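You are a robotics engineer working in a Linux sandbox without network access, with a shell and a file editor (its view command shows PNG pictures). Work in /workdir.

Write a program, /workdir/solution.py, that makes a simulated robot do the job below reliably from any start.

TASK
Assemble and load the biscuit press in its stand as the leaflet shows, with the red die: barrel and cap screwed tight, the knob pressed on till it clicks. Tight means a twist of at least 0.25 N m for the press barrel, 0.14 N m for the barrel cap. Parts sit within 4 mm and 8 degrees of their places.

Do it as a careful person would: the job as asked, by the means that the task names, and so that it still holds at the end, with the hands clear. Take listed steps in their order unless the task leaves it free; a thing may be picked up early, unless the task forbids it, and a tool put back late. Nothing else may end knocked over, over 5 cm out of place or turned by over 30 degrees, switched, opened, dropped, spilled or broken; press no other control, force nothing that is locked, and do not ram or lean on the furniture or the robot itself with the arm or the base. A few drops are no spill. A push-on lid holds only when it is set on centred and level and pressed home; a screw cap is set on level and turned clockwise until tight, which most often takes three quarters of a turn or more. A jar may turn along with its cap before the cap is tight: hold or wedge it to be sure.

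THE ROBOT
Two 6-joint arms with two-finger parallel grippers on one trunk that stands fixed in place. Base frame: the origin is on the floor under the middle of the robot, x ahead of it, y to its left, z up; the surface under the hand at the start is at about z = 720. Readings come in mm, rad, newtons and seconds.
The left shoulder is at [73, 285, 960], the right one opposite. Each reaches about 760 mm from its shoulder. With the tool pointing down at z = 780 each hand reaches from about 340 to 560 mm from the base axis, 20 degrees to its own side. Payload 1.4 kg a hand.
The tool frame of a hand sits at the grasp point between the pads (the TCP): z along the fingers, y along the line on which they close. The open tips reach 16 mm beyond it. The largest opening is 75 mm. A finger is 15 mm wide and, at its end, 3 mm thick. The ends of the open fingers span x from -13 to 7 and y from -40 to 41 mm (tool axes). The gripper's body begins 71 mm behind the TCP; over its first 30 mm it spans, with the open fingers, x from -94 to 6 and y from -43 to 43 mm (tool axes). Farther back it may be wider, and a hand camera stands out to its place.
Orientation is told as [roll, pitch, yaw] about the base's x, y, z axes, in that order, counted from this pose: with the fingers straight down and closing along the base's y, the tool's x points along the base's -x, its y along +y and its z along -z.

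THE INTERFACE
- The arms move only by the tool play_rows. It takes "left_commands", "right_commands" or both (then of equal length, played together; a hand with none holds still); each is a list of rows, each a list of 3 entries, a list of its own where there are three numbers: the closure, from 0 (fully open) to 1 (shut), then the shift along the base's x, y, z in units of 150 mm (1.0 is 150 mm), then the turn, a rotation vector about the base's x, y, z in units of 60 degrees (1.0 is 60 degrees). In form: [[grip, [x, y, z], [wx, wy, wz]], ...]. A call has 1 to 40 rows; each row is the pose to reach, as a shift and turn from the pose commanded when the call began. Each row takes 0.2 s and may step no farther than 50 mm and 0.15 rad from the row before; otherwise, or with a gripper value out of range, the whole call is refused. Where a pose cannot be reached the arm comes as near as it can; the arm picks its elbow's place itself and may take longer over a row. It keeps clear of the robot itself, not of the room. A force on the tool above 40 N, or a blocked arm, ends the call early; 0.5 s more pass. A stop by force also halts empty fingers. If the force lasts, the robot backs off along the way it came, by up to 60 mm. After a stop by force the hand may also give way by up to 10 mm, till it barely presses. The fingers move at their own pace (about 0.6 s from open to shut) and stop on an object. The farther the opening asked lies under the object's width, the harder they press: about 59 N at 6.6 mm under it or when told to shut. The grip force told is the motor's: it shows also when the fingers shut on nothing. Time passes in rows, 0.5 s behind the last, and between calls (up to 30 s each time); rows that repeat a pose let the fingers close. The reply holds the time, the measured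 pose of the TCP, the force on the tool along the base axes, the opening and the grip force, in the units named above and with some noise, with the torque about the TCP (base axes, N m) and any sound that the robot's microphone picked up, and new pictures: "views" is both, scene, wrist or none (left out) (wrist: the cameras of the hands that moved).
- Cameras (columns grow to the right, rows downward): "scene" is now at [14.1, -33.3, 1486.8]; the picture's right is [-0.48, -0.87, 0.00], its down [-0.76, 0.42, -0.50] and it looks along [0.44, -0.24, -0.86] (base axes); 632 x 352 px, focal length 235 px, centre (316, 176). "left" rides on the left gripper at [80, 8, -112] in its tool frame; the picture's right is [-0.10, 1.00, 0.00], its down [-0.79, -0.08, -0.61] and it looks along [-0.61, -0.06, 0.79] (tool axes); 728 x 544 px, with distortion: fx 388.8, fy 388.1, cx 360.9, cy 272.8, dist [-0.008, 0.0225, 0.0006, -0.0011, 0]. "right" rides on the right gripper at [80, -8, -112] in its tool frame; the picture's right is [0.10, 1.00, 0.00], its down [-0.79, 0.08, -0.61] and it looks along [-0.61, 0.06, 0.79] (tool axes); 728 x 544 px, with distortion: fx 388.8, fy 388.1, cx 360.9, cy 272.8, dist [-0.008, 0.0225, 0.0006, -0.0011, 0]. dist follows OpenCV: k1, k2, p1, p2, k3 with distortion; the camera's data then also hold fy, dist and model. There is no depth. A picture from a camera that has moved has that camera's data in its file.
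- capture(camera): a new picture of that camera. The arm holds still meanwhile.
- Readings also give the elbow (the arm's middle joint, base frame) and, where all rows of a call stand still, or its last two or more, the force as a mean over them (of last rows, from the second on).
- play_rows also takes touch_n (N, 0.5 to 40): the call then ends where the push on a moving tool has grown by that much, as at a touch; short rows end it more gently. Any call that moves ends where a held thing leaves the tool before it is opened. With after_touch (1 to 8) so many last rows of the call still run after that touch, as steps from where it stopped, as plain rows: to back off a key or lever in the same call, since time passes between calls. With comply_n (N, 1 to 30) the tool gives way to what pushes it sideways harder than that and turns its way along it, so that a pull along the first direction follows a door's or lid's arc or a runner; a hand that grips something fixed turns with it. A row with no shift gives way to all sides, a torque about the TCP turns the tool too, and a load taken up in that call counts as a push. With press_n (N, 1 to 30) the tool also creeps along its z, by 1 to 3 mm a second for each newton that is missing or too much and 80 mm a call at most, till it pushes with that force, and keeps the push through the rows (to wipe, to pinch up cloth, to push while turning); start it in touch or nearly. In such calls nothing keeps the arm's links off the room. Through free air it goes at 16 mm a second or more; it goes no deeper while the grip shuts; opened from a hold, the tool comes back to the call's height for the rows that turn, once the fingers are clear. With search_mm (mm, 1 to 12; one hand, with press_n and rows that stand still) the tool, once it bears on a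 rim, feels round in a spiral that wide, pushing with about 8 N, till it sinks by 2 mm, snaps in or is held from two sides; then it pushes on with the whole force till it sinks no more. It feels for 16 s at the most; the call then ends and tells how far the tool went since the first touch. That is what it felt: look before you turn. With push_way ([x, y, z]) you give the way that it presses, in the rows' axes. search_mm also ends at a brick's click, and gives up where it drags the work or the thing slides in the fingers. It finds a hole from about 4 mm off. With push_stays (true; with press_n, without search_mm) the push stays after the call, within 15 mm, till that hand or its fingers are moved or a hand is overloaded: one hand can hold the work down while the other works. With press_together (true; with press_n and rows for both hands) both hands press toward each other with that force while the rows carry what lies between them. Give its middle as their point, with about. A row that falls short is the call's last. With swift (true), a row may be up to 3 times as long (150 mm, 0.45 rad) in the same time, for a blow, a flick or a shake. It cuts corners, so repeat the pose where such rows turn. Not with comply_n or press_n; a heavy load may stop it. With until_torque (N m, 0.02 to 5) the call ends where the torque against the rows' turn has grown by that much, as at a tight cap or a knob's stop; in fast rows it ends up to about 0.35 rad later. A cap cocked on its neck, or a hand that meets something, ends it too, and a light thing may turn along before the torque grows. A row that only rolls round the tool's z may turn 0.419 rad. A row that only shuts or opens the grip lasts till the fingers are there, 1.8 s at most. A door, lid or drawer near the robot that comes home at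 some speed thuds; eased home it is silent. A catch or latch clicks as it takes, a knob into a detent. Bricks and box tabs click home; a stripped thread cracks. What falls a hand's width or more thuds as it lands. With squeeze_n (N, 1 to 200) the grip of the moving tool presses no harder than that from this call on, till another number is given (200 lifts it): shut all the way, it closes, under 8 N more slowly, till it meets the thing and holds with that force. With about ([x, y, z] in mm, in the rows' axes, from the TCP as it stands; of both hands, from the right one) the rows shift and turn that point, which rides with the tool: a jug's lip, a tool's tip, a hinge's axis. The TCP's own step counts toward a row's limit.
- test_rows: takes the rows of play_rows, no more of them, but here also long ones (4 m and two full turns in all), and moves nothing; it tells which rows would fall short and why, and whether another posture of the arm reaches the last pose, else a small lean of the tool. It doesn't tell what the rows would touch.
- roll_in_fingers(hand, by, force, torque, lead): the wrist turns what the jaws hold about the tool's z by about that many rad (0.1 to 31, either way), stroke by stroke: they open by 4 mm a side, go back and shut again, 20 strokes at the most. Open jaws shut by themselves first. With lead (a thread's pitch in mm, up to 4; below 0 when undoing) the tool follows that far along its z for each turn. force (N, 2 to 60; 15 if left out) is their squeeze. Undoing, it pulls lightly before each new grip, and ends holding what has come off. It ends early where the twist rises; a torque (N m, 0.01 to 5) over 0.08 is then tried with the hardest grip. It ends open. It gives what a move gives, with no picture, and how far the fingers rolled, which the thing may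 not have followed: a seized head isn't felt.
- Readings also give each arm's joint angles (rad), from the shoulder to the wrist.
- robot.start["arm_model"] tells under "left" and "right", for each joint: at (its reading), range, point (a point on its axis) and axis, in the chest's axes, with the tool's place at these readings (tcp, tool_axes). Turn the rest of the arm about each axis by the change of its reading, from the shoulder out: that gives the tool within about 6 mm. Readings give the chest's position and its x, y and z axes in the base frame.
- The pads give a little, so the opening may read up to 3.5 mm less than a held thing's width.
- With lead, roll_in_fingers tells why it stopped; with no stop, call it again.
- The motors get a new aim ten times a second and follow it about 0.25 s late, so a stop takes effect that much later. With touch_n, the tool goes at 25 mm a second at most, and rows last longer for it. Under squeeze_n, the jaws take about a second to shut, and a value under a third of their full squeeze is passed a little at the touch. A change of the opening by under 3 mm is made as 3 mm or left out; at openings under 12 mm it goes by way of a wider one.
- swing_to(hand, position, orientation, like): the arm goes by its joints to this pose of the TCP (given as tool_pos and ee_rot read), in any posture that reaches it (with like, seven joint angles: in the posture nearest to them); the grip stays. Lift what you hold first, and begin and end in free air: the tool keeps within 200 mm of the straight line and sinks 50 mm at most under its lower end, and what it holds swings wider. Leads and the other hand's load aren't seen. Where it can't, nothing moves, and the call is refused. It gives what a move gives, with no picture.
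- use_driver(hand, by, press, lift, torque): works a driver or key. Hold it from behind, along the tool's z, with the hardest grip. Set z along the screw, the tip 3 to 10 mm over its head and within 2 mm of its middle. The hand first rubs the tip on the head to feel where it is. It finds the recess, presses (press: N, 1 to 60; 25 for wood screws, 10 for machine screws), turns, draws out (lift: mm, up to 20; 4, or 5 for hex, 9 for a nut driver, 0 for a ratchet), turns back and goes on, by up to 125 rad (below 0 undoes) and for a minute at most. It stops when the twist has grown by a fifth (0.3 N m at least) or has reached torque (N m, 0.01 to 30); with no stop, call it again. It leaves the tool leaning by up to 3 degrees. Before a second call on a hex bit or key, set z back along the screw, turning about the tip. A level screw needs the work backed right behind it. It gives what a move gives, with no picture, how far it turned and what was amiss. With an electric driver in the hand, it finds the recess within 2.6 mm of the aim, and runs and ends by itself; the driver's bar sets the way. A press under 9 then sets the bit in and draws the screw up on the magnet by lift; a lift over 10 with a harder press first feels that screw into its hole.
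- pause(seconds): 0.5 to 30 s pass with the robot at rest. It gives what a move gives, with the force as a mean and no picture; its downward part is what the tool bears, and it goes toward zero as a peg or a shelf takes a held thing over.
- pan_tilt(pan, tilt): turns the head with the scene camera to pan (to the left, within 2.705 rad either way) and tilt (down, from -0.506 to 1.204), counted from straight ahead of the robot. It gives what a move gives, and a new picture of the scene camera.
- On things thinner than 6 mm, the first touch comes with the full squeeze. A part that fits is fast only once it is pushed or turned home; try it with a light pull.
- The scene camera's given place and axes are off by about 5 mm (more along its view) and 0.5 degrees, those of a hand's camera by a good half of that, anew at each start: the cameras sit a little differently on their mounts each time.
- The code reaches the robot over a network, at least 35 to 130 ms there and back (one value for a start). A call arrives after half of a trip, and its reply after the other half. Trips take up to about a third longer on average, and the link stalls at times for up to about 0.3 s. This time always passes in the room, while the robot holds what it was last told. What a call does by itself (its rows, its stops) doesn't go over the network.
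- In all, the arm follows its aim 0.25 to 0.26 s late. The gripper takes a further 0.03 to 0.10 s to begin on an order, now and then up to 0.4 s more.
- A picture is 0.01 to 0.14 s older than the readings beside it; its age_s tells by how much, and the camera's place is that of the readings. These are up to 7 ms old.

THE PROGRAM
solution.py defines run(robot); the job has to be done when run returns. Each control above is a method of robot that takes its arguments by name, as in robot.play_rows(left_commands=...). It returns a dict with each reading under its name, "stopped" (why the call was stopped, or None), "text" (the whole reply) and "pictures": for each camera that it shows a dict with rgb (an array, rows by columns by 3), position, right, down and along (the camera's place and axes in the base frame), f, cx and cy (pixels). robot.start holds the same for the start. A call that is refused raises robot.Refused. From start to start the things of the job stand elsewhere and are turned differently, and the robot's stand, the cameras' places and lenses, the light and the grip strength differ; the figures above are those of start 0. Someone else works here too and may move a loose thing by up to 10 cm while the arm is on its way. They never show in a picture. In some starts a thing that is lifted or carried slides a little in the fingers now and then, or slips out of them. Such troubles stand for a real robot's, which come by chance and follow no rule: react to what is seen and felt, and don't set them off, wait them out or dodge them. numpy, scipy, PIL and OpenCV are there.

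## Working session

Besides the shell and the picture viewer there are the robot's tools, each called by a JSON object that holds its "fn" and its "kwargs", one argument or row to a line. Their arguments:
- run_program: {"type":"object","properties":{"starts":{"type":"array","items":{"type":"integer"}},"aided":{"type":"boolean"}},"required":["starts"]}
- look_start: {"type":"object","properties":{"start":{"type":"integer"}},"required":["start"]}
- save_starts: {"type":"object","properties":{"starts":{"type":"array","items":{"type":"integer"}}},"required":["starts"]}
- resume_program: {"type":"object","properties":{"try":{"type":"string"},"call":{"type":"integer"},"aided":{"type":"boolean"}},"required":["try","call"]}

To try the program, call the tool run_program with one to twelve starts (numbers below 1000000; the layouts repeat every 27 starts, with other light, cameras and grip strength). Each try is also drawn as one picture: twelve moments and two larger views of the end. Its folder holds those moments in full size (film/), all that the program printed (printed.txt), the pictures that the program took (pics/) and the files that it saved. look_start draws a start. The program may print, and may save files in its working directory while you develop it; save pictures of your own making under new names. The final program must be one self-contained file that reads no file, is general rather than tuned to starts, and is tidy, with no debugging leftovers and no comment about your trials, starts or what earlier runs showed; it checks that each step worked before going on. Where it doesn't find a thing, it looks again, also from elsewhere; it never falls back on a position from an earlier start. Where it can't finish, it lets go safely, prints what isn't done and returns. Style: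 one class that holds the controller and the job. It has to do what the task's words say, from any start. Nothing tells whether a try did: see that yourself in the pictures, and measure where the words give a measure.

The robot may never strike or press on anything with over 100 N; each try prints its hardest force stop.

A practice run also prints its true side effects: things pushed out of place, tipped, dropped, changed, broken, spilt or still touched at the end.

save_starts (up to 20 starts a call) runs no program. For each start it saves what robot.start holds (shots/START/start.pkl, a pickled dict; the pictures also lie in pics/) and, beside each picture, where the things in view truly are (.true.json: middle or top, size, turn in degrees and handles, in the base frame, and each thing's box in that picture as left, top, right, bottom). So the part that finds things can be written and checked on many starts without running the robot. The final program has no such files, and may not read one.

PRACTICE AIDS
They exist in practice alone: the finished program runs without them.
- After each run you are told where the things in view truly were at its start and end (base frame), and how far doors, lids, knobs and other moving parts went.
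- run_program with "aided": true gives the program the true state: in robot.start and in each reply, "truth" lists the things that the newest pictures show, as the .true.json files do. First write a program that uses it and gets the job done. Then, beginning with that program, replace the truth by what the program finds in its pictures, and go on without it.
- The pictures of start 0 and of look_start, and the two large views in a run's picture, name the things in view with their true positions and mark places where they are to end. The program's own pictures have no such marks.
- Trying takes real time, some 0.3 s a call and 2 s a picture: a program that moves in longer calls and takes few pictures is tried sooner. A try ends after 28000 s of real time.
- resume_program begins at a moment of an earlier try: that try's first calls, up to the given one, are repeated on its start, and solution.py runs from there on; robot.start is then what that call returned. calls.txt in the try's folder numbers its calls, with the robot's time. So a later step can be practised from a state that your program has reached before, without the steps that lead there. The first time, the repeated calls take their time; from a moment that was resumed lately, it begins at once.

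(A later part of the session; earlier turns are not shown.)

```bash
cd /workdir/dev && cat src/5_finding.py src/6_motion.py src/7_planning.py
```

```text
    # ------------------------------------------------------------ finding things

    def find_board(self):
        """Find the board and the stand with the scene camera, turning the head until both show."""
        spots = grid(np.arange(250, 700, 12), np.arange(-400, 400, 12), [BOARD_TOP])
        groups = [(spin(Z, yaw * DEG), spots) for yaw in range(-170, -10, 4)]
        for pan, tilt in ((0, 1.05), (0.3, 0.95), (-0.3, 0.95), (0, 0.8)):
            picture = self.note(self.robot.pan_tilt(pan=pan, tilt=tilt))["pictures"]["scene"]
            view = make_view(picture)
            view.eye = camera_pose(picture)
            cov = spread((10, 10, 6), (0.6, 0.6, 2.5))
            fits = [fit(view, MODELS["board"], inv(view.eye) @ frame, cov)
                    for frame in shortlist(MODELS["board"], [view], [view.free], groups, 1000.0)]
            best = max(filter(None, fits), key=lambda result: result.support, default=None)
            if best is None or best.support < GOOD_SUPPORT:
                continue
            board = view.eye @ best.frame
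            level = pose((*board[:2, 3], BOARD_TOP), Z * np.arctan2(board[1, 0], board[0, 0]))
            self.believe("board", level, spread((8, 8, 0.01), (0.001, 0.001, 1)))
            view.eye, view.doubt = inv(best.frame), best.cov
            if self.find("stand", [view]):
                return
        raise RuntimeError("the board with the stand on it was not found")

    def ground(self, spots, name=None):
        """Height of the table, the board or the stand's base under spots of the board's frame."""
        height = np.where((abs(spots[:, :2]) < BOARD_HALF).all(1), 0.0, TABLE_TOP - BOARD_TOP)
        if name != "stand" and "stand" in self.frames:
            local = carry(inv(self.frames["stand"]), np.c_[spots[:, :2], np.zeros(len(spots))])
            height[(abs(local[:, :2]) < (75, 55)).all(1)] = 16
        return height

    def resting_groups(self, name, rests):
        """Candidate poses on the board, beside it and leaning over its edge, as (turn, positions)."""
        shape = MODELS[name]
        spots = grid(np.arange(-430, 420, 5.0), np.arange(-195, 240, 5.0), [0])
        ground = self.ground(spots, name)
        keyed = np.arange(0, 180, 15 if name == "ring" else 8) * DEG if shape.planes else [0]
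        for rest in rests:
            yaws = keyed if rest % 180 == 0 else np.arange(0, 360, 12) * DEG
            for yaw in yaws:
                turn = spin(Z, yaw) @ spin(Y, rest * DEG) @ pose(-shape.centre)
                yield turn, spots + np.outer(ground - carry(turn, shape.skin)[:, 2].min(), Z)
            if rest % 180 or name == "stand":
                continue
            for outward, yaw in product((X, -X, Y, -Y), yaws):
                beyond = spots @ outward - abs(outward[:2]) @ BOARD_HALF
                turn = spin(np.cross(Z, outward), 20 * DEG) @ spin(Z, yaw) @ spin(Y, rest * DEG) @ pose(-shape.centre)
                height = TABLE_TOP - BOARD_TOP - carry(turn, shape.skin)[:, 2].min()
                yield turn, spots[(beyond > -4) & (beyond < 28)] + height * Z

    def resting_doubt(self, name, frame, shift, yaw):
        """Covariance of a thing at rest: free to slide and turn, and to tip unless it stands flat."""
        centre = carry(frame, MODELS[name].centre[None])
        flat = abs(frame[2, 2]) > 0.998 and (abs(centre[0, :2]) < BOARD_HALF - 12).all()
        flat = name == "stand" or flat and abs(carry(frame, MODELS[name].skin)[:, 2].min()) < 1.5
        cov = spread((shift, shift, 0.3), (0.2, 0.2, yaw)) if flat else spread((shift, shift, 3), (7, 7, yaw))
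        local = adjoint(inv(frame) @ pose(centre[0]))
        return local @ cov @ local.T

    def verify(self, name, frame, views):
        """Refine a candidate pose over the views, nearest first; gives its support and the pose."""
        others = [(MODELS[other], inv(self.world("board")) @ self.world(other))
                  for other in self.things() if other not in (name, "board") and self.parents[other] not in SIDE]
        views = [view for view in views if in_view(view, (inv(view.eye) @ frame)[:3, 3])]
        cov, support, evidence = self.resting_doubt(name, frame, 4, 6), 0.0, 25.0
        for view in sorted(views, key=lambda view: norm(view.eye[:3, 3] - frame[:3, 3]))[:5]:
            back, local = inv(view.eye), adjoint(inv(frame))
            doubt = cov + 2 * local @ view.doubt @ local.T + spread(0.5, 0.5)
            result = fit(view, MODELS[name], back @ frame, doubt, [(shape, back @ at) for shape, at in others])
            if result:
                weight = result.count * (300 / norm(result.frame[:3, 3])) ** 2
                support += weight * result.support * ramp(result.surprise, 60, 15)
                evidence += weight
            if result and result.support > GOOD_SUPPORT:
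                gain = solve(doubt, cov).T
                frame = frame @ nudge(gain @ twist(inv(back @ frame) @ result.frame))
                cov = cov - gain @ (doubt - result.cov) @ gain.T
        centre = carry(frame, MODELS[name].centre[None])
        clash = any(distance(shape, carry(inv(at), centre))[0] < (0 if shape is MODELS["stand"] else 12)
                    for shape, at in others)
        return (0.0 if clash else support / evidence), frame

    def find(self, name, views, rests=None):
        """Search these views for a loose thing, and take it into the filter if it is there."""
        masks = [view.free.copy() for view in views]
        for (view, free), other in product(zip(views, masks), self.things()):
            if other not in (name, "board", "stand") and self.parents[other] not in SIDE:
                frame = inv(self.world("board") @ view.eye) @ self.world(other)
                cover(view, free, carry(frame, MODELS[other].skin))
        groups = self.resting_groups(name, rests or MODELS[name].rests[:1])
        checked = [self.verify(name, frame, views) for frame in shortlist(MODELS[name], views, masks, groups)]
        support, frame = max(checked, key=lambda pair: pair[0], default=(0.0, None))
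        if support > FOUND_SUPPORT:
            self.believe(name, frame, self.resting_doubt(name, frame, 5, 5), "board")
        return support > FOUND_SUPPORT

    def look(self, hand, fingers=False):
        reply = self.send(hand, self.command[hand][None], views="wrist")
        return self.study(hand, reply["pictures"][hand], fingers)

    def look_at(self, hand, target, reach=330, roll=0.0, fingers=False):
        """Look at a point from about this far off, with the hand rolled about this much."""
        swings, tilts, rolls, reaches = grid(np.array([-30, 0, 30]) * DEG, np.arange(0, 61, 10) * DEG,
                                             roll + np.array([-40, 0, 40]) * DEG, reach * np.r_[0.8, 1, 1.3, 1.7]).T
        bearing = np.arctan2(*(target - shoulder(hand))[1::-1])
        tools = (pose(target) @ spin(Z, bearing + swings) @ spin(Y, -tilts) @ spin(Z, rolls) @ FINGERS_DOWN
                 @ pose(-self.frames[hand, "camera"][:3, 3] - np.outer(reaches, SIGHT_LINE)))
        cost = (self.strain(hand, tools, self.opening[hand], 35) + abs(swings) + abs(tilts - 10 * DEG)
                + abs(rolls - roll) + 2 * abs(np.log(reaches / reach)))
        if not np.isfinite(cost.min()):
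            return None
        self.travel(hand, tools[cost.argmin()])
        return self.look(hand, fingers)

    def sweep(self, hand, roll=0.0, across=-50.0):
        """Views of the half of the board on this hand's side."""
        self.park(other_hand(hand))
        spots = carry(self.world("board"), grid(-SIDE[hand] * np.r_[50, 190, 330], [across], [0]))
        return [view for spot in spots if (view := self.look_at(hand, spot, 360, roll))]

    def survey(self):
        """Calibrate both hands on the stand and find all the parts."""
        for hand in SIDE:
            self.park(hand)
        self.find_board()
        views = []
        for hand in SIDE:
            self.park(other_hand(hand))
            for roll in (0.6, -0.6):
                views.append(self.look_at(hand, self.world("stand")[:3, 3], 300, roll, fingers=True))
            views += self.sweep(hand)
        self.views = [view for view in views if view]
        for name in MODELS:
            if name not in self.frames:
                self.find(name, self.views, MODELS[name].rests[:2] if name in ("barrel", "dough") else None)

    # ------------------------------------------------------------ moving

    def clearance(self, hand, joints, width, ignore=()):
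        """For each posture: the least gap between the hand, its load and its forearm, and anything else."""
        _, frames, tools = self.true_arm(hand, joints)
        balls, load = hand_balls(width), self.held(hand)
        if load:
            skin = carry(self.frames[load], MODELS[load].skin)
            balls = np.vstack([balls, np.c_[skin, np.zeros(len(skin))]])
        points = np.concatenate([carry(tools, balls[:, :3]), forearm(frames)], 1)
        radii = np.r_[balls[:, 3], np.full(points.shape[1] - len(balls), 40)]
        gaps = (points[..., 2] - radii).min(1) - TABLE_TOP + FLOOR_BONUS
        _, frames, tool = self.true_arm(other_hand(hand), self.joints[other_hand(hand)])
        far = np.vstack([forearm(frames), carry(tool, np.array([(0, 0, -25), (-44, 0, -100), (60, 0, -115)]))])
        gaps = np.minimum(gaps, norm(points[:, ::4, None] - far, axis=-1).min((1, 2)) - 100)
        solids = [(MODELS[name], self.world(name), FLOOR_BONUS * (name == "board"))
                  for name in self.things() if name not in ignore and self.parents[name] not in SIDE]
        if "board" in self.frames:
            solids.append((SURROUNDINGS, self.world("board"), FLOOR_BONUS))
        for shape, frame, bonus in solids:
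            near = norm(tools[:, :3, 3] - frame[:3, 3], axis=1) < shape.size + 330
            local = carry(inv(frame), points[near])
            gaps[near] = np.minimum(gaps[near], (distance(shape, local) - radii).min(1) + bonus)
        return gaps

    def strain(self, hand, tools, width, wanted, ignore=()):
        """Cost of tool poses: it grows near joint limits and obstacles, and is infinite beyond them."""
        flat = tools.reshape(-1, 4, 4)
        cost = np.full(len(flat), np.inf)
        tried = np.flatnonzero(joint_room(backward(hand, flat)) > -0.15)
        if len(tried):
            joints = self.aim(hand, flat[tried])
            room = joint_room(joints)
            gaps = self.clearance(hand, joints, width, ignore)
            soft = ramp(room, 0.25, 0.03) + 2 * ramp(gaps, wanted, wanted / 4) + ramp(joints[:, 2], 0.9, 0.35)
            cost[tried] = np.where((room > 0.03) & (gaps > wanted / 4), soft, np.inf)
        return cost.reshape(tools.shape[:-2])

    def send(self, hand, tools, **options):
        """Play commanded poses as rows. A stop that was not asked for raises InterruptedError."""
        closure = float(np.clip(1 - self.opening[hand] / 75, 0, 1))
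        for first in range(0, len(tools), 40):
            start, chunk = self.command[hand], tools[first:first + 40]
            shifts = (chunk[:, :3, 3] - start[:3, 3]) / 150
            turns = twist(chunk @ inv(start))[:, 3:] / (60 * DEG)
            rows = [[closure, shift, turn] for shift, turn in zip(shifts.tolist(), turns.tolist())]
            reply = self.note(self.robot.play_rows(**{hand + "_commands": rows}, **options))
            self.command[hand] = chunk[-1]
            if reply["stopped"] or "press_n" in options:
                self.command[hand] = self.reading(hand)
            if reply["stopped"]:
                if "left the tool" in reply["stopped"] or not options.keys() & {"touch_n", "press_n", "until_torque"}:
                    raise InterruptedError(reply["stopped"])
                break
        return reply

    def follow(self, hand, route, pace=1.0, **options):
        """Move through postures, easing in and out."""
        dense = between(route, 30)
        steps = twist(inv(forward(hand, dense[:-1])) @ forward(hand, dense[1:]))
        lengths = np.maximum(norm(steps[:, :3], axis=1) / 42, norm(steps[:, 3:], axis=1) / 0.135) / pace
        clock = np.r_[0, np.cumsum(lengths)]
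        phase = np.linspace(0, 1, int(1.5 * clock[-1]) + 3)[1:]
        times = clock[-1] * phase**2 * (3 - 2 * phase)
        joints = np.stack([np.interp(times, clock, column) for column in dense.T], -1)
        return self.send(hand, forward(hand, joints), **options)

    def raised(self, hand, joints, lift):
        """A posture that holds the tool higher, leaning it outward as far as the reach requires."""
        tool = forward(hand, joints)
        sideways = np.cross(spin(Z, joints[0])[:3, 0], Z)
        tools = pose(tool[:3, 3] + lift * Z) @ spin(sideways, np.arange(0, 41, 5) * DEG) @ pose(-tool[:3, 3]) @ tool
        options = backward(hand, tools)
        fine = joint_room(options) > min(0.02, joint_room(joints) - 0.001)
        return options[fine.argmax()] if fine.any() else joints

    def travel(self, hand, goal):
        """Go to a tool pose by the lowest route that stays clear of everything."""
        start, end = backward(hand, self.command[hand]), self.aim(hand, goal)
        rise = forward(hand, end)[2, 3] - self.command[hand][2, 3]
        width = max(self.reply[hand + "_gripper_width"], self.opening[hand])
        routes = []
        for lift, level in product((0, 15, 35, 60, 100, 150, 210), (0, 1)):
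            route = np.array([start, self.raised(hand, start, lift + level * max(rise, 0)),
                              self.raised(hand, end, lift + level * max(-rise, 0)), end])
            path = between(route, 6, 30, 6)
            gaps, spots = self.clearance(hand, path, width), forward(hand, path)[:, :3, 3]
            allowed = [gaps[i] - 2 + 0.15 * norm(spots - spots[i], axis=1) for i in (0, -1)]
            routes.append(((np.minimum(np.minimum(*allowed), 25) - gaps).max(), route))
            if routes[-1][0] <= 0:
                break
        self.follow(hand, min(routes, key=lambda pair: pair[0])[1], 0.7 if self.held(hand) else 1.0)

    def glide(self, hand, goal, step=8.0, **options):
        """Move the tool straight to a pose, keeping the command's present lead over the reading."""
        move = twist(inv(self.reading(hand)) @ forward(hand, self.aim(hand, goal)))
        count = int(max(norm(move[:3]) / step, norm(move[3:]) / 0.08)) + 1
        return self.send(hand, self.command[hand] @ nudge(np.outer(np.arange(1, count + 1) / count, move)), **options)

    def settle(self, hand, goal, point, tolerance, tries=5):
        """Bring a point of the tool to rest where the goal pose has it, shaking off the joints' friction."""
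        for _ in range(tries):
            miss = (carry(self.world(hand), point[None]) - carry(goal, point[None]))[0]
            if norm(miss * (1, 1, 0.5)) < tolerance and norm(twist(inv(goal) @ self.world(hand))[3:]) < DEG:
                return
            joints = backward(hand, self.command[hand]) + self.aim(hand, goal) - self.joints[hand]
            self.send(hand, forward(hand, joints + np.outer(SHAKE_FADE, SHAKE)))
            self.play[hand] *= 0.5

    def grip(self, hand, opening, **options):
        self.opening[hand] = opening
        return self.send(hand, self.command[hand][None], **options)[hand + "_gripper_width"]

    def park(self, hand):
        goal = pose((235, 360 * SIDE[hand], 1005), Z * 0.3 * SIDE[hand]) @ FINGERS_DOWN
        if norm(self.world(hand)[:3, 3] - goal[:3, 3]) > 40:
            self.travel(hand, goal)

    # ------------------------------------------------------------ planning

    def seat(self, name, height):
        """An upright pose on the axis of a part's base, at this height over the base's foot."""
        frame = self.world("stand")
        frame[:3, 3] = carry(self.world(JOB[name].base), height * Z[None])[0]
        return frame

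    def pick_costs(self, hand, name, frame, ignore=()):
        """Cost of each grasp of a part at this pose, and of its approach."""
        tools, opening = frame @ grasps(name), open_width(name)
        cost = self.strain(hand, tools, opening, 16, ignore)
        fine = np.isfinite(cost)
        cost[fine] += 0.5 * self.strain(hand, tools[fine] @ slide(Z, -BACK_OFF), opening, 16, ignore)
        return cost + 1.5 * lean(tools @ FINGERS_DOWN)

    def seat_costs(self, hand, name, holds):
        """Cost of fitting a part with these tool poses (part's frame; last index: turn about the axis)."""
        part, press = JOB[name], [name, *(other for other in JOB if self.parents.get(other) == "stand")]
        cost = sum(self.strain(hand, self.seat(name, height) @ holds, open_width(name), 16, press) / 2
                   for height in (part.release + 12, part.entry + 25))
        if name in TIGHT:
            window = np.array([np.roll(cost, i, -1) for i in range(9)])
            window = np.where(np.isfinite(np.cumsum(window, 0)), window, 3.0)
            return np.where(np.isfinite(sum(np.roll(cost, i, -1) for i in range(4))), window.mean(0), np.inf)
        heading = np.arctan2(*(self.seat(name, 0)[:3, 3] - shoulder(hand))[1::-1])
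        return cost + 0.3 * ((self.seat(name, 0) @ holds)[..., :3, 0] @ spin(Z, heading)[:3, 0] + 1)

    def finish_costs(self, hand, name):
        """For each grasp: the least cost of fitting the part when it is held so."""
        cost = self.seat_costs(hand, name, grasps(name)) + 1.5 * abs(GRASP_TILTS - 0.15)[:, None]
        cost[abs(GRASP_TILTS) > 61 * DEG] = np.inf
        if name == "ring":
            return np.minimum(cost, np.roll(cost, len(GRASP_TURNS) // 2, 1))
        return np.broadcast_to(cost.min(1, keepdims=True), cost.shape)

    def free_spots(self, name):
        """Places of the board, in its frame, where a part can be put down between the others."""
        spots = grid(np.arange(-300, 301, 30.0), np.arange(-90, 91, 30.0), [10])
        points = carry(self.world("board"), spots)
        gaps = np.min([distance(MODELS[other], carry(inv(self.world(other)), points))
                       for other in self.things() if other not in (name, "board")], 0)
        order = np.argsort(norm(points[:, :2] - (350, 0.5 * self.world("stand")[1, 3]), axis=1) - 2 * gaps.clip(0, 80))
        return spots[order][gaps[order] > MODELS[name].size * 0.6 + 22] * (1, 1, 0)

    def rest_poses(self, name):
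        """World poses at which a part can be put down: upright, or on its side to turn it over."""
        shape, spots = MODELS[name], self.free_spots(name)
        turns = [spin(Z, yaw * DEG) for yaw in ((0, 60, 120) if name == "ring" else (0,))]
        poses = [pose(spot) @ turn for spot in spots[:30] for turn in turns]
        if self.world(name)[2, 2] < 0.5:
            for spot, yaw in product(spots[:8], range(0, 360, 45)):
                turn = spin(Z, yaw * DEG) @ spin(Y, 90 * DEG) @ pose(-shape.centre)
                poses.append(pose(spot - carry(turn, shape.skin)[:, 2].min() * Z) @ turn)
        return [self.world("board") @ frame for frame in poses]

    def plan(self, name):
        """Choose the hand and the grasp, and a place to put the part down if no grasp serves at once."""
        frames = [self.world(name)] + [self.world(name) @ pose(2 * MODELS[name].centre, np.pi * X)] * (name in REVERSIBLE)
        if name != "ring":
            frames = [frame @ spin(Z, np.arctan2(frame[2, 1], frame[2, 0])) for frame in frames]
        finish = {hand: self.finish_costs(hand, name) for hand in SIDE}
        picks = [(hand, frame, self.pick_costs(hand, name, frame)) for hand, frame in product(SIDE, frames)]
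        best = Record(cost=np.inf)

        def consider(hand, frame, cost, spot):
            index = np.unravel_index(cost.argmin(), cost.shape)
            if cost[index] < best.cost:
                vars(best).update(hand=hand, frame=frame, grasp=grasps(name)[index], cost=cost[index], spot=spot,
                                  tilt=GRASP_TILTS[index[0]] / DEG)

        for hand, frame, cost in picks:
            consider(hand, frame, cost + finish[hand], None)
        floor = min(cost.min() for _, _, cost in picks) + min(cost.min() for cost in finish.values()) + RELAY_COST
        for spot in self.rest_poses(name) if best.cost > floor else ():
            there = {hand: self.pick_costs(hand, name, spot, [name]) for hand in SIDE}
            onward = min((there[hand] + finish[hand]).min() for hand in SIDE) + RELAY_COST
            for hand, frame, cost in picks:
                free_turn = spot[2, 2] > 0.9 and name != "ring"
                consider(hand, frame, cost + onward + (there[hand].min(1, keepdims=True) if free_turn else there[hand]), spot)
        if not np.isfinite(best.cost):
            raise RuntimeError(f"the {name} is out of reach")
        return best
```

```bash
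cd /workdir/dev && cat src/8_job.py src/9_run.py harness.py build.py ed.py rl.py t_plan.py
```

```text
    # ------------------------------------------------------------ handling

    def confirm(self, hand, name):
        """Look, and tell whether the thing is seen where it is believed to be, or very near."""
        view = self.look(hand)
        if name in view.seen and not view.seen[name].good:
            self.loosen(name, self.resting_doubt(name, self.frames[name], 5, 6))
            self.measure(view, name)
        return name in view.seen and view.seen[name].good

    def locate(self, name):
        """Find a thing anew: in the last picture, round its last place, then all over the board."""
        last = self.world(name)[:3, 3] if name in self.frames else None
        self.frames.pop(name, None)
        views = self.views[-1:]
        for step in range(5):
            if self.find(name, views) or self.find(name, views, MODELS[name].rests):
                return
            if step == 0 and last is not None:
                hand = min(SIDE, key=lambda hand: norm(self.world(hand)[:3, 3] - last))
                views = views + [self.look_at(hand, last * (1, 1, 0) + BOARD_TOP * Z, 330, roll) for roll in (0.6, -0.6)]
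            else:
                views = views + [view for hand in SIDE for view in self.sweep(hand, (step - 2) * 0.6, 40 * (-1) ** step)]
            views = [view for view in views if view]
        raise RuntimeError(f"the {name} was not found")

    def pick(self, name, plan):
        """Take a part as planned; False if it turned out to be elsewhere or was missed."""
        hand, part = plan.hand, JOB[name]
        grasp = inv(self.world(name)) @ plan.frame @ plan.grasp
        self.park(other_hand(hand))
        self.opening[hand] = open_width(name)
        for back, tolerance in ((BACK_OFF, None), (22, None), (0, 1.2)):
            expected = self.world(name) @ grasp
            if back == BACK_OFF:
                self.travel(hand, expected @ slide(Z, -back))
            else:
                self.glide(hand, expected @ slide(Z, -back), 12, touch_n=15)
            if tolerance:
                self.settle(hand, expected, PAD, tolerance, 3)
            elif not self.confirm(hand, name):
                self.locate(name)
                return False
            elif norm(twist(inv(expected) @ self.world(name) @ grasp) * (1, 1, 1, 60, 60, 60)) > 14:
                return False
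        width = self.grip(hand, 0, squeeze_n=part.squeeze)
        if not part.width - 6 < width < part.width + 3:
            self.let_go(hand, name)
            return False
        self.take(hand, name, inv(self.world(hand)) @ self.world(name) @ grasp @ inv(plan.grasp))
        start = backward(hand, self.command[hand])
        self.follow(hand, np.array([start, self.raised(hand, start, 28)]), 0.4)
        self.look(hand)
        return True

    def take(self, hand, name, frame):
        """Note a part as gripped at this pose in the tool; the pads draw its axis into their midplane."""
        axis = frame[:3, 2] * (1, 0, 1) / norm(frame[::2, 2])
        frame = pose(PAD) @ pose(turn=np.cross(frame[:3, 2], axis)) @ pose(-PAD) @ frame
        frame[1, 3] = 0
        self.believe(name, frame, grip_doubt(frame, 1.5, 2.5), hand)

    def let_go(self, hand, name, parent="board"):
        """Open the hand and draw it back."""
        if self.held(hand):
            self.attach(name, parent, spread(1.5, 1.5))
        self.grip(hand, open_width(name))
        self.glide(hand, self.world(hand) @ slide(Z, -BACK_OFF * 0.8), 10)

    def set_down(self, hand, name, spot):
        holds = inv(self.frames[name])[None]
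        if spot[2, 2] > 0.9 and name != "ring":
            holds = spin(Z, GRASP_TURNS) @ holds
        else:
            holds = spin(Z, np.arange(-4, 5) * 3 * DEG) @ holds
        cost = sum(self.strain(hand, slide(Z, height) @ spot @ holds, open_width(name), 16) for height in (12, 25))
        turn = holds[cost.argmin()] @ self.frames[name]
        for height in (20, 5):
            goal = slide(Z, height) @ spot @ turn @ inv(self.frames[name])
            if height == 20:
                self.travel(hand, goal)
                self.look(hand)
            else:
                self.settle(hand, goal, self.frames[name][:3, 3], 1.5, 3)
        self.glide(hand, slide(Z, -4) @ spot @ turn @ inv(self.frames[name]), 3)
        self.let_go(hand, name)
        self.confirm(hand, name)

    # ------------------------------------------------------------ the job

    def height(self, name):
        """Height of a part's foot over the foot of its base."""
        return self.world(name)[2, 3] - self.world(JOB[name].base)[2, 3]

    def aligned(self, name, height, turn):
        """The tool pose that holds a part upright over its base."""
        return self.seat(name, height) @ spin(Z, turn) @ inv(self.frames[name])

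    def lower(self, hand, name, turn, entry, bottom):
        """Centre a part just over an opening and let it down; True if it went in."""
        self.settle(hand, self.aligned(name, entry + 5, turn), self.frames[name][:3, 3], 0.6)
        self.glide(hand, self.aligned(name, bottom - 4, turn), 3)
        self.trace_pose(name, "lowered")
        if self.height(name) > entry - 3:
            self.send(hand, np.array([self.command[hand]] * 3), press_n=8, search_mm=4, push_way=[0, 0, -1])
            self.trace_pose(name, "searched")
        return self.height(name) < entry - 2

    def trace_pose(self, name, tag):
        hand = self.parents[name]
        e = twist(inv(self.seat(name, 0)) @ self.world(name))
        log("   ", tag, name, e[:3], (self.world(name)[:2, 2]) / DEG, "F", self.reply.get(str(hand) + "_wrist_force"), self.reply.get(str(hand) + "_moment"))

    def insert(self, hand, name):
        part = JOB[name]
        cost = self.seat_costs(hand, name, spin(Z, GRASP_TURNS) @ inv(self.frames[name]))
        if name == "ring":
            cost[np.round(GRASP_TURNS / DEG) % 180 != 0] = np.inf
        turn = GRASP_TURNS[cost.argmin()]
        self.travel(hand, self.aligned(name, part.entry + 25, turn))
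        self.loosen(name, grip_doubt(self.frames[name], 1.5, 2.5))
        self.look(hand)
        self.settle(hand, self.aligned(name, part.entry + 7, turn), self.frames[name][:3, 3], 1.0, 2)
        self.look(hand)
        self.lower(hand, name, turn, part.entry, part.release)
        self.loosen(name, grip_doubt(self.frames[name], 1.5, 2.5))
        self.look(hand)
        self.trace_pose(name, "seen")
        if name in TIGHT:
            self.screw(hand, name)
        if name == "knob":
            self.press_home(hand, name)
        self.let_go(hand, name, "stand")
        turn = twist(inv(self.seat(name, 0)) @ self.world(name))[5]
        self.believe(name, inv(self.world("stand")) @ self.seat(name, part.seat) @ spin(Z, turn), spread((1, 1, 3), 1.5), "stand")
        self.loosen("stand", spread((0.5, 0.5, 0), (0, 0, 0.5)))
        self.look(hand)
        self.trace_pose(name, "released")

    def screw(self, hand, name):
        for stroke in range(7):
            axis = self.seat(name, 0)
            hold = inv(axis) @ self.world(hand)
            angles = np.arange(-30, 31) * 5 * DEG
            fine = np.isfinite(self.strain(hand, axis @ spin(Z, angles) @ hold, open_width(name), 12, [name, *JOB, "stand"]))
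            ahead, behind = np.r_[fine[30::-1], False].argmin() - 1, np.r_[fine[30:], False].argmin() - 1
            if stroke:
                self.attach(name, "stand", spread(1, 1))
                self.grip(hand, open_width(name))
                back = min(behind, 24)
                self.follow(hand, self.aim(hand, axis @ spin(Z, angles[30:31 + back]) @ hold), 0.8)
                self.look(hand)
                self.trace_pose(name, "open")
                axis = self.seat(name, 0)
                hold = spin(Z, back * 5 * DEG) @ hold
                self.settle(hand, axis @ hold, PAD, 1.0, 2)
                self.grip(hand, 0, squeeze_n=25)
                self.take(hand, name, inv(self.world(hand)) @ self.world(name))
                ahead += back
            for i in range(0, min(ahead, 24) - 2, 3):
                tools = slide(Z, -4) @ axis @ spin(Z, -(i + np.arange(1, 7) / 2) * 5 * DEG) @ hold
                reply = self.send(hand, forward(hand, self.aim(hand, tools)), until_torque=0.45)
                self.trace_pose(name, "turn %d %d" % (stroke, i * 5 + 15))
                if reply["stopped"]:
                    return

    def press_home(self, hand, name):
        for force in (10, 18, 28):
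            self.send(hand, np.array([self.command[hand]] * 10), press_n=force, push_way=[0, 0, -1])
            self.trace_pose(name, "pressed")

    def assemble(self, name):
        for _ in range(8):
            if name not in self.frames:
                self.locate(name)
            plan = self.plan(name)
            if not self.pick(name, plan):
                continue
            if plan.spot is not None:
                self.set_down(plan.hand, name, plan.spot)
                continue
            self.insert(plan.hand, name)
            return
        raise RuntimeError(f"the {name} could not be fitted")

    def run(self):
        self.survey()
        for name in JOB:
            self.assemble(name)
        for hand in SIDE:
            self.park(hand)


def run(robot):
    BiscuitPress(robot).run()
# ======================= dev harness =======================
import pickle, time, copy, traceback, os
np.set_printoptions(precision=2, suppress=True, linewidth=220)
LOGF = open('out.txt', 'w', buffering=1)
def log(*a): print(*a, file=LOGF)
class Tap:
    def __init__(s, r): s.r = r; s.start = r.start; s.Refused = r.Refused; s.calls = [('start', {}, r.start)]; s.n = 0
    def __getattr__(s, name):
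        def f(**k):
            t = time.time(); r = getattr(s.r, name)(**k); s.n += 1; s.calls.append((name, k, r))
            o = {a: b for a, b in k.items() if not a.endswith('_commands') and a != 'views'}
            h = next((a[:-9] for a in k if a.endswith('_commands')), None)
            if h and (o or r.get('stopped')):
                extra = [l for l in r['text'].split('\n') if not l.startswith(('t:', 'left_', 'right_', 'chest', 'head pan', 'left joints', 'right joints', 'truth', 'views', 'picture'))]
                log('   #%d' % s.n, h, len(k[h + '_commands']), o, 'F', r[h + '_wrist_force'], 'M', r[h + '_moment'], 'w', r[h + '_gripper_width'], r[h + '_finger_force'], '|', ' '.join(extra)[:400])
            else:
                for l in r.get('text', '').split('\n'):
                    if 'sound' in l or 'heard' in l: log('   #%d' % s.n, l[:200])
            return r
        return f
def state(b): return copy.deepcopy({k: v for k, v in b.__dict__.items() if k not in ('robot', 'views', 'reply')})
SNAPS = []
def brief(a):
    if isinstance(a, np.ndarray): return '%s<%.0f' % (a[:3, 3].round(1), lean(a) / DEG) if a.shape == (4, 4) else str(a.round(1)) if a.size < 7 else 'arr'
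    if isinstance(a, (list, tuple)): return '(' + ','.join(brief(x) for x in a[:4]) + ')' if not (a and isinstance(a[0], Record)) else '%d views' % len(a)
    if isinstance(a, Record): return 'R{' + ' '.join('%s=%s' % (k, brief(v)) for k, v in a.__dict__.items() if k in ('hand', 'cost', 'tilt', 'spot', 'support')) + '}'
    return '%.2f' % a if isinstance(a, float) else str(a)
def trace(name, result=False):
    f = getattr(BiscuitPress, name, None)
    if f is None: return
    def g(b, *a, **k):
        if not result: log('#%d t%.0f %s' % (b.robot.n, b.reply['t'], name), *map(brief, a)); SNAPS.append((name, b.robot.n, a, state(b))) if name in CHECKPOINTS else None
        t = time.time(); r = f(b, *a, **k)
        if result: log('#%d t%.0f %s' % (b.robot.n, b.reply['t'], name), *map(brief, a), '->', brief(r), '%.1fs' % (time.time() - t))
        return r
    setattr(BiscuitPress, name, g)
CHECKPOINTS = ('assemble', 'pick', 'insert', 'screw', 'press_home', 'survey')
_study = BiscuitPress.study
def study(b, hand, picture, fingers=False):
    pre = state(b); SNAPS.append(('study', b.robot.n, (hand, fingers), pre))
    v = _study(b, hand, picture, fingers); SNAPS.append(('studied', b.robot.n, (hand, v.eye), state(b)))
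    log('   #%d look %s' % (b.robot.n, hand), ' '.join('%s%s:%.2f/%.0f' % ('' if x.good else '!', k.replace(' die', ''), x.support, x.surprise) for k, x in v.seen.items()))
    return v
BiscuitPress.study = study
for n_ in 'survey assemble pick insert screw press_home set_down recover let_go'.split(): trace(n_)
for n_ in 'find plan seated lower'.split(): trace(n_, True)
def finish(b):
    for n in b.things(): log('end', n, b.parents[n], brief(b.world(n) @ pose(MODELS[n].centre)), brief(b.frames[n]))
    calls = [(n, k, {**r, 'pictures': {c: {a: x for a, x in p.items() if a != 'rgb'} for c, p in (r.get('pictures') or {}).items()}}) for n, k, r in b.robot.calls]
    pickle.dump((calls, SNAPS), open('log.pkl', 'wb'))
def body(b): b.run()
def run(robot):
    b = BiscuitPress(Tap(robot))
    try: body(b)
    except Exception: log(traceback.format_exc()); print(traceback.format_exc()[-600:])
    finally: finish(b)
import glob,sys
src=''.join(open(f).read() for f in sorted(glob.glob('/workdir/dev/src/[0-9]*.py')))
open('/workdir/dev/main.py','w').write(src)
if len(sys.argv)>1:
    if sys.argv[1]!='final': src+='\n\n'+open('/workdir/dev/harness.py').read()+'\n'+''.join(open('/workdir/dev/'+a+'.py').read() for a in sys.argv[1:] if a!='dev')
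    open('/workdir/solution.py','w').write(src)
"ed(file, old, new) and defn(file, source of a def replacing the one of the same name)"
import re,glob
def path(n): return glob.glob('/workdir/dev/src/%s*.py'%n)[0]
def ed(n,old,new,count=1):
    p=path(n);s=open(p).read();assert s.count(old)>=1,('missing',old);assert count!=1 or s.count(old)==1,('many',old);open(p,'w').write(s.replace(old,new))
def span(s,name,ind):
    m=re.search(r'^%sdef %s\('%(ind,name),s,re.M)
    if not m: return None
    e=re.search(r'\n\n+(?= {0,%d}\S)|\n*\Z'%len(ind),s[m.start():]);return m.start(),m.start()+e.start()
def defn(src,after=None):
    src=src.strip('\n');ind,name=re.match(r'( *)def (\w+)',src).groups()
    for p in sorted(glob.glob('/workdir/dev/src/*.py')):
        s=open(p).read();sp=span(s,name,ind)
        if sp: open(p,'w').write(s[:sp[0]]+src+s[sp[1]:]);return
    for p in sorted(glob.glob('/workdir/dev/src/*.py')):
        s=open(p).read();sp=after and span(s,after,ind)
        if sp: open(p,'w').write(s[:sp[1]]+('\n\n' if ind else '\n\n\n')+src+s[sp[1]:]);return
    raise KeyError(name)
def rm(name,ind='    '):
    for p in sorted(glob.glob('/workdir/dev/src/*.py')):
        s=open(p).read();sp=span(s,name,ind)
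        if sp: open(p,'w').write(s[:sp[0]].rstrip('\n')+s[sp[1]:]);return
    raise KeyError(name)
"load harness logs"
import sys,pickle,glob,time,copy;sys.path.insert(0,'/workdir/dev')
from main import *
from PIL import Image
from truths import truth
from sheet import sheet
np.set_printoptions(precision=1,suppress=True,linewidth=220)
TN={'stand':'press stand','ring':'winged nose ring','die':'flower die','green die':'clover die','yellow die':'ring die','barrel':'press barrel','dough':'dough log','plunger':'plunger','cap':'barrel cap','knob':'plunger knob','board':'white prep board'}
def dirs(n,s='*'): return sorted(glob.glob(f'/workdir/runs/{int(n):03d}_start{s}'),key=lambda d:int(d.split('start')[-1]))
class Run:
    def __init__(s,d,start=None):
        if start is not None: d=dirs(d,start)[0]
        s.d=d;s.start=int(d.split('start')[-1].split('_')[0]);s.calls,s.snaps=pickle.load(open(d+'/log.pkl','rb'))
        s.files=sorted(f for f in glob.glob(d+'/pics/*.png') if not f.split('/')[-1].startswith('000'))
        s.pn={};k=0
        for i,c in enumerate(s.calls):
            for cam in (c[2]['pictures'] if i else ()): s.pn[i,cam]=s.files[k];assert s.files[k].endswith(cam+'.png');k+=1
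    def pic(s,n,cam): return {**s.calls[n][2]['pictures'][cam],'rgb':np.array(Image.open(s.pn[n,cam]).convert('RGB'))}
    def bot(s,n,kind='study'):
        k,n,a,st=[x for x in s.snaps if x[0]==kind and x[1]==n][0];b=BiscuitPress.__new__(BiscuitPress);b.__dict__.update(copy.deepcopy(st));b.reply=s.calls[n][2];b.views=[];return b,a
    def looks(s): return [(x[1],x[2][0]) for x in s.snaps if x[0]=='study']
    def restudy(s,n):
        b,(h,f)=s.bot(n);v=b.study(h,s.pic(n,h),f);return b,v
def overlay(b,v,rgb,names=None,crop=None):
    im=(255*(rgb/255.)**0.8).astype(np.uint8);eye=b.world('board')@v.eye
    for n in names or b.things():
        p,_=sight(v,MODELS[n],inv(eye)@b.world(n),b.occluders(eye,n));r=v.seen.get(n)
        for u in project(v,carry(inv(eye)@b.world(n),p))[::1]: cv2.circle(im,tuple((u*16).round().astype(int)),10,(0,220,0) if r is None or r.good else (255,0,255),-1,cv2.LINE_AA,4)
    return np.ascontiguousarray(im[::-1,::-1])
def show(run,ns,cols=2,over=True,scale=1.0):
    ims=[]
    for n in ns:
        b,(h,eye)=run.bot(n,'studied');b0,v=run.restudy(n);v.eye=eye;rgb=run.pic(n,h)['rgb']
        ims.append(overlay(b,v,rgb) if over else np.ascontiguousarray(rgb[::-1,::-1]))
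    sheet(ims,cols,'/tmp/s.png',scale,ns)
def terr(b,s,n):
    T=truth(s%27);B=T['white prep board'];Bp=pose([*B['centre'][:2],730],Z*B['yaw']*DEG)
    f=inv(b.world('board'))@b.world(n);sk=carry(f,MODELS[n].skin);c=carry(f,MODELS[n].centre[None])[0]
    return c-carry(inv(Bp),np.array([T[TN[n]]['centre']]))[0],lean(f)/DEG-T[TN[n]]['tilt']
from rl import *
def world(s):
    st=pickle.load(open(f'/workdir/shots/{s}/start.pkl','rb'));b=BiscuitPress(Record(start=st));T=truth(s)
    B=T['white prep board'];Bp=pose([*B['centre'][:2],730],Z*B['yaw']*DEG);b.believe('board',Bp,spread(1,1))
    for n in list(MODELS)[1:]:
        if TN[n] not in T: continue
        t=T[TN[n]];c=carry(inv(Bp),np.array([t['centre']]))[0];R=spin(Z,(t['yaw']-B['yaw'])*DEG)
        if t['tilt']>60: R=R@spin(Y,-t['tilt']*DEG)
        elif t['tilt']:
            o=np.array([np.sign(c[0]),0,0]) if abs(c[0])>355 and abs(c[1])<138 else np.array([0,np.sign(c[1]),0]);R=spin(np.cross(Z,o),t['tilt']*DEG)@R
        f=pose(c)@R@pose(-MODELS[n].centre)
        if not t['tilt']: f[2,3]=0
        b.believe(n,f,spread(1,1),'board')
    for h in SIDE: b.joints[h]=backward(h,pose((235,360*SIDE[h],1005),Z*0.3*SIDE[h])@FINGERS_DOWN)
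    return b
if __name__=='__main__':
  for s in eval(sys.argv[1]):
    b=world(s);out=[];t=time.time()
    for n in JOB:
        o=n+':'
        for k in range(3):
            try: p=b.plan(n)
            except RuntimeError: o+=' NONE';break
            o+=' %s%.0f/%.1f'%(p.hand[0],p.tilt,p.cost)
            if p.spot is None: break
            o+='>%s'%('U' if p.spot[2,2]>.9 else 'L');b.frames[n]=inv(b.world('board'))@p.spot
        out.append(o);b.believe(n,inv(b.world('stand'))@b.seat(n,JOB[n].seat),spread(1,1),'stand')
    print(s,'%.0fs'%(time.time()-t),' | '.join(out),flush=True)
```

```bash
cd /workdir/dev && export OMP_NUM_THREADS=1 OPENBLAS_NUM_THREADS=1 && python build.py dev && (python t_plan.py 'range(0,14)' > /tmp/p1.txt & python t_plan.py 'range(14,27)' > /tmp/p2.txt; wait; cat /tmp/p1.txt /tmp/p2.txt)
```

```text
0 6s ring: r7/1.7 | die: r0/1.1 | barrel: NONE | dough: r15/1.4 | plunger: r7/1.2 | cap: r60/3.7 | knob: r7/1.2
1 1s ring: r7/1.7 | die: l0/1.0 | barrel: l60/3.3 | dough: l7/1.2 | plunger: r7/1.1 | cap: l15/1.5 | knob: r7/1.0
2 6s ring: l15/2.0 | die: l15/1.4 | barrel: r-60/7.8>U l22/1.9 | dough: l22/2.0 | plunger: r52/3.7 | cap: l45/3.6 | knob: l45/4.3
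3 6s ring: r7/1.7 | die: l22/1.8 | barrel: r-60/6.5>U r7/1.4 | dough: r7/1.1 | plunger: r7/1.1 | cap: r7/1.5 | knob: r15/1.3
4 1s ring: l7/1.6 | die: l38/2.0 | barrel: l60/3.1 | dough: r15/1.4 | plunger: l15/1.2 | cap: r7/1.6 | knob: r7/1.3
5 1s ring: l7/2.0 | die: l7/1.1 | barrel: r52/3.6 | dough: r22/1.8 | plunger: r15/1.6 | cap: r22/2.3 | knob: r22/1.8
6 1s ring: r30/3.0 | die: r30/2.2 | barrel: r52/3.7 | dough: r45/3.1 | plunger: r38/2.8 | cap: r45/4.4 | knob: r38/2.9
7 1s ring: l30/2.8 | die: l30/2.2 | barrel: l52/3.7 | dough: r45/3.4 | plunger: r45/3.2 | cap: r52/5.1 | knob: l38/2.6
8 6s ring: l7/1.7 | die: r15/1.1 | barrel: l-60/6.7>U r7/1.4 | dough: l15/1.7 | plunger: r7/1.2 | cap: r7/1.6 | knob: r7/1.2
9 6s ring: l7/1.6 | die: l7/1.0 | barrel: NONE | dough: r0/1.1 | plunger: r7/1.1 | cap: r7/1.5 | knob: r0/1.0
10 10s ring: l7/1.6 | die: l0/1.0 | barrel: r-38/5.9 | dough: r-60/4.9 | plunger: r7/1.1 | cap: l22/2.2 | knob: r7/1.0
11 6s ring: l7/1.8 | die: r7/1.0 | barrel: r-60/6.6>U r7/1.4 | dough: r22/2.1 | plunger: r15/1.4 | cap: r15/1.8 | knob: r15/1.3
12 6s ring: r7/1.7 | die: r0/1.0 | barrel: r-60/6.6>U r7/1.4 | dough: r7/1.1 | plunger: r7/1.1 | cap: r22/2.0 | knob: r7/1.0
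13 6s ring: l7/1.6 | die: l0/1.0 | barrel: r-60/7.0 | dough: r7/1.1 | plunger: r7/1.1 | cap: l22/2.2 | knob: r7/1.0
14 1s ring: l30/2.8 | die: l0/1.0 | barrel: l60/3.6 | dough: r45/3.1 | plunger: r38/3.0 | cap: r45/4.7 | knob: l15/1.5
15 1s ring: l7/1.7 | die: l7/1.6 | barrel: l60/3.0 | dough: l7/1.2 | plunger: NONE | cap: l38/3.0 | knob: l22/2.0
16 6s ring: r15/2.0 | die: r15/1.4 | barrel: r60/6.1 | dough: r22/2.2 | plunger: r22/2.0 | cap: r38/2.6 | knob: r22/2.0
17 6s ring: l7/1.7 | die: l7/1.1 | barrel: l-45/6.7>U l7/1.6 | dough: l-52/5.1 | plunger: r38/2.7 | cap: l22/2.2 | knob: r38/2.7
18 6s ring: l22/2.5 | die: l22/1.9 | barrel: NONE | dough: r15/1.5 | plunger: r22/1.9 | cap: r15/1.9 | knob: r15/1.4
19 6s ring: l7/1.7 | die: l7/1.0 | barrel: l-45/6.8>U l7/1.4 | dough: l22/1.8 | plunger: NONE | cap: l45/3.7 | knob: l38/2.6
20 6s ring: r15/2.0 | die: r30/2.3 | barrel: l60/6.7 | dough: r22/2.1 | plunger: r22/1.9 | cap: r30/2.9 | knob: r22/2.0
21 6s ring: l22/2.4 | die: l15/1.8 | barrel: r60/4.6 | dough: l30/2.2 | plunger: r38/2.8 | cap: l30/3.1 | knob: r45/3.0
22 6s ring: l7/1.8 | die: l7/1.2 | barrel: r-60/7.8>U l15/1.6 | dough: l22/1.8 | plunger: r38/2.6 | cap: l45/3.1 | knob: NONE
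23 7s ring: r7/1.7 | die: l30/2.2 | barrel: r-45/6.5>U r7/1.4 | dough: r15/1.4 | plunger: r7/1.8 | cap: r7/1.8 | knob: r15/1.3
24 1s ring: l22/2.4 | die: r7/1.0 | barrel: l38/3.0 | dough: r22/1.8 | plunger: r15/1.4 | cap: r15/1.9 | knob: r15/1.4
25 6s ring: r15/1.9 | die: r38/2.8 | barrel: l-45/6.9>U r15/1.7 | dough: r22/1.9 | plunger: r22/1.8 | cap: r30/2.6 | knob: r22/1.8
26 1s ring: r15/2.0 | die: r22/2.2 | barrel: r52/3.6 | dough: r30/2.2 | plunger: r22/1.9 | cap: r30/2.6 | knob: r22/1.8
```

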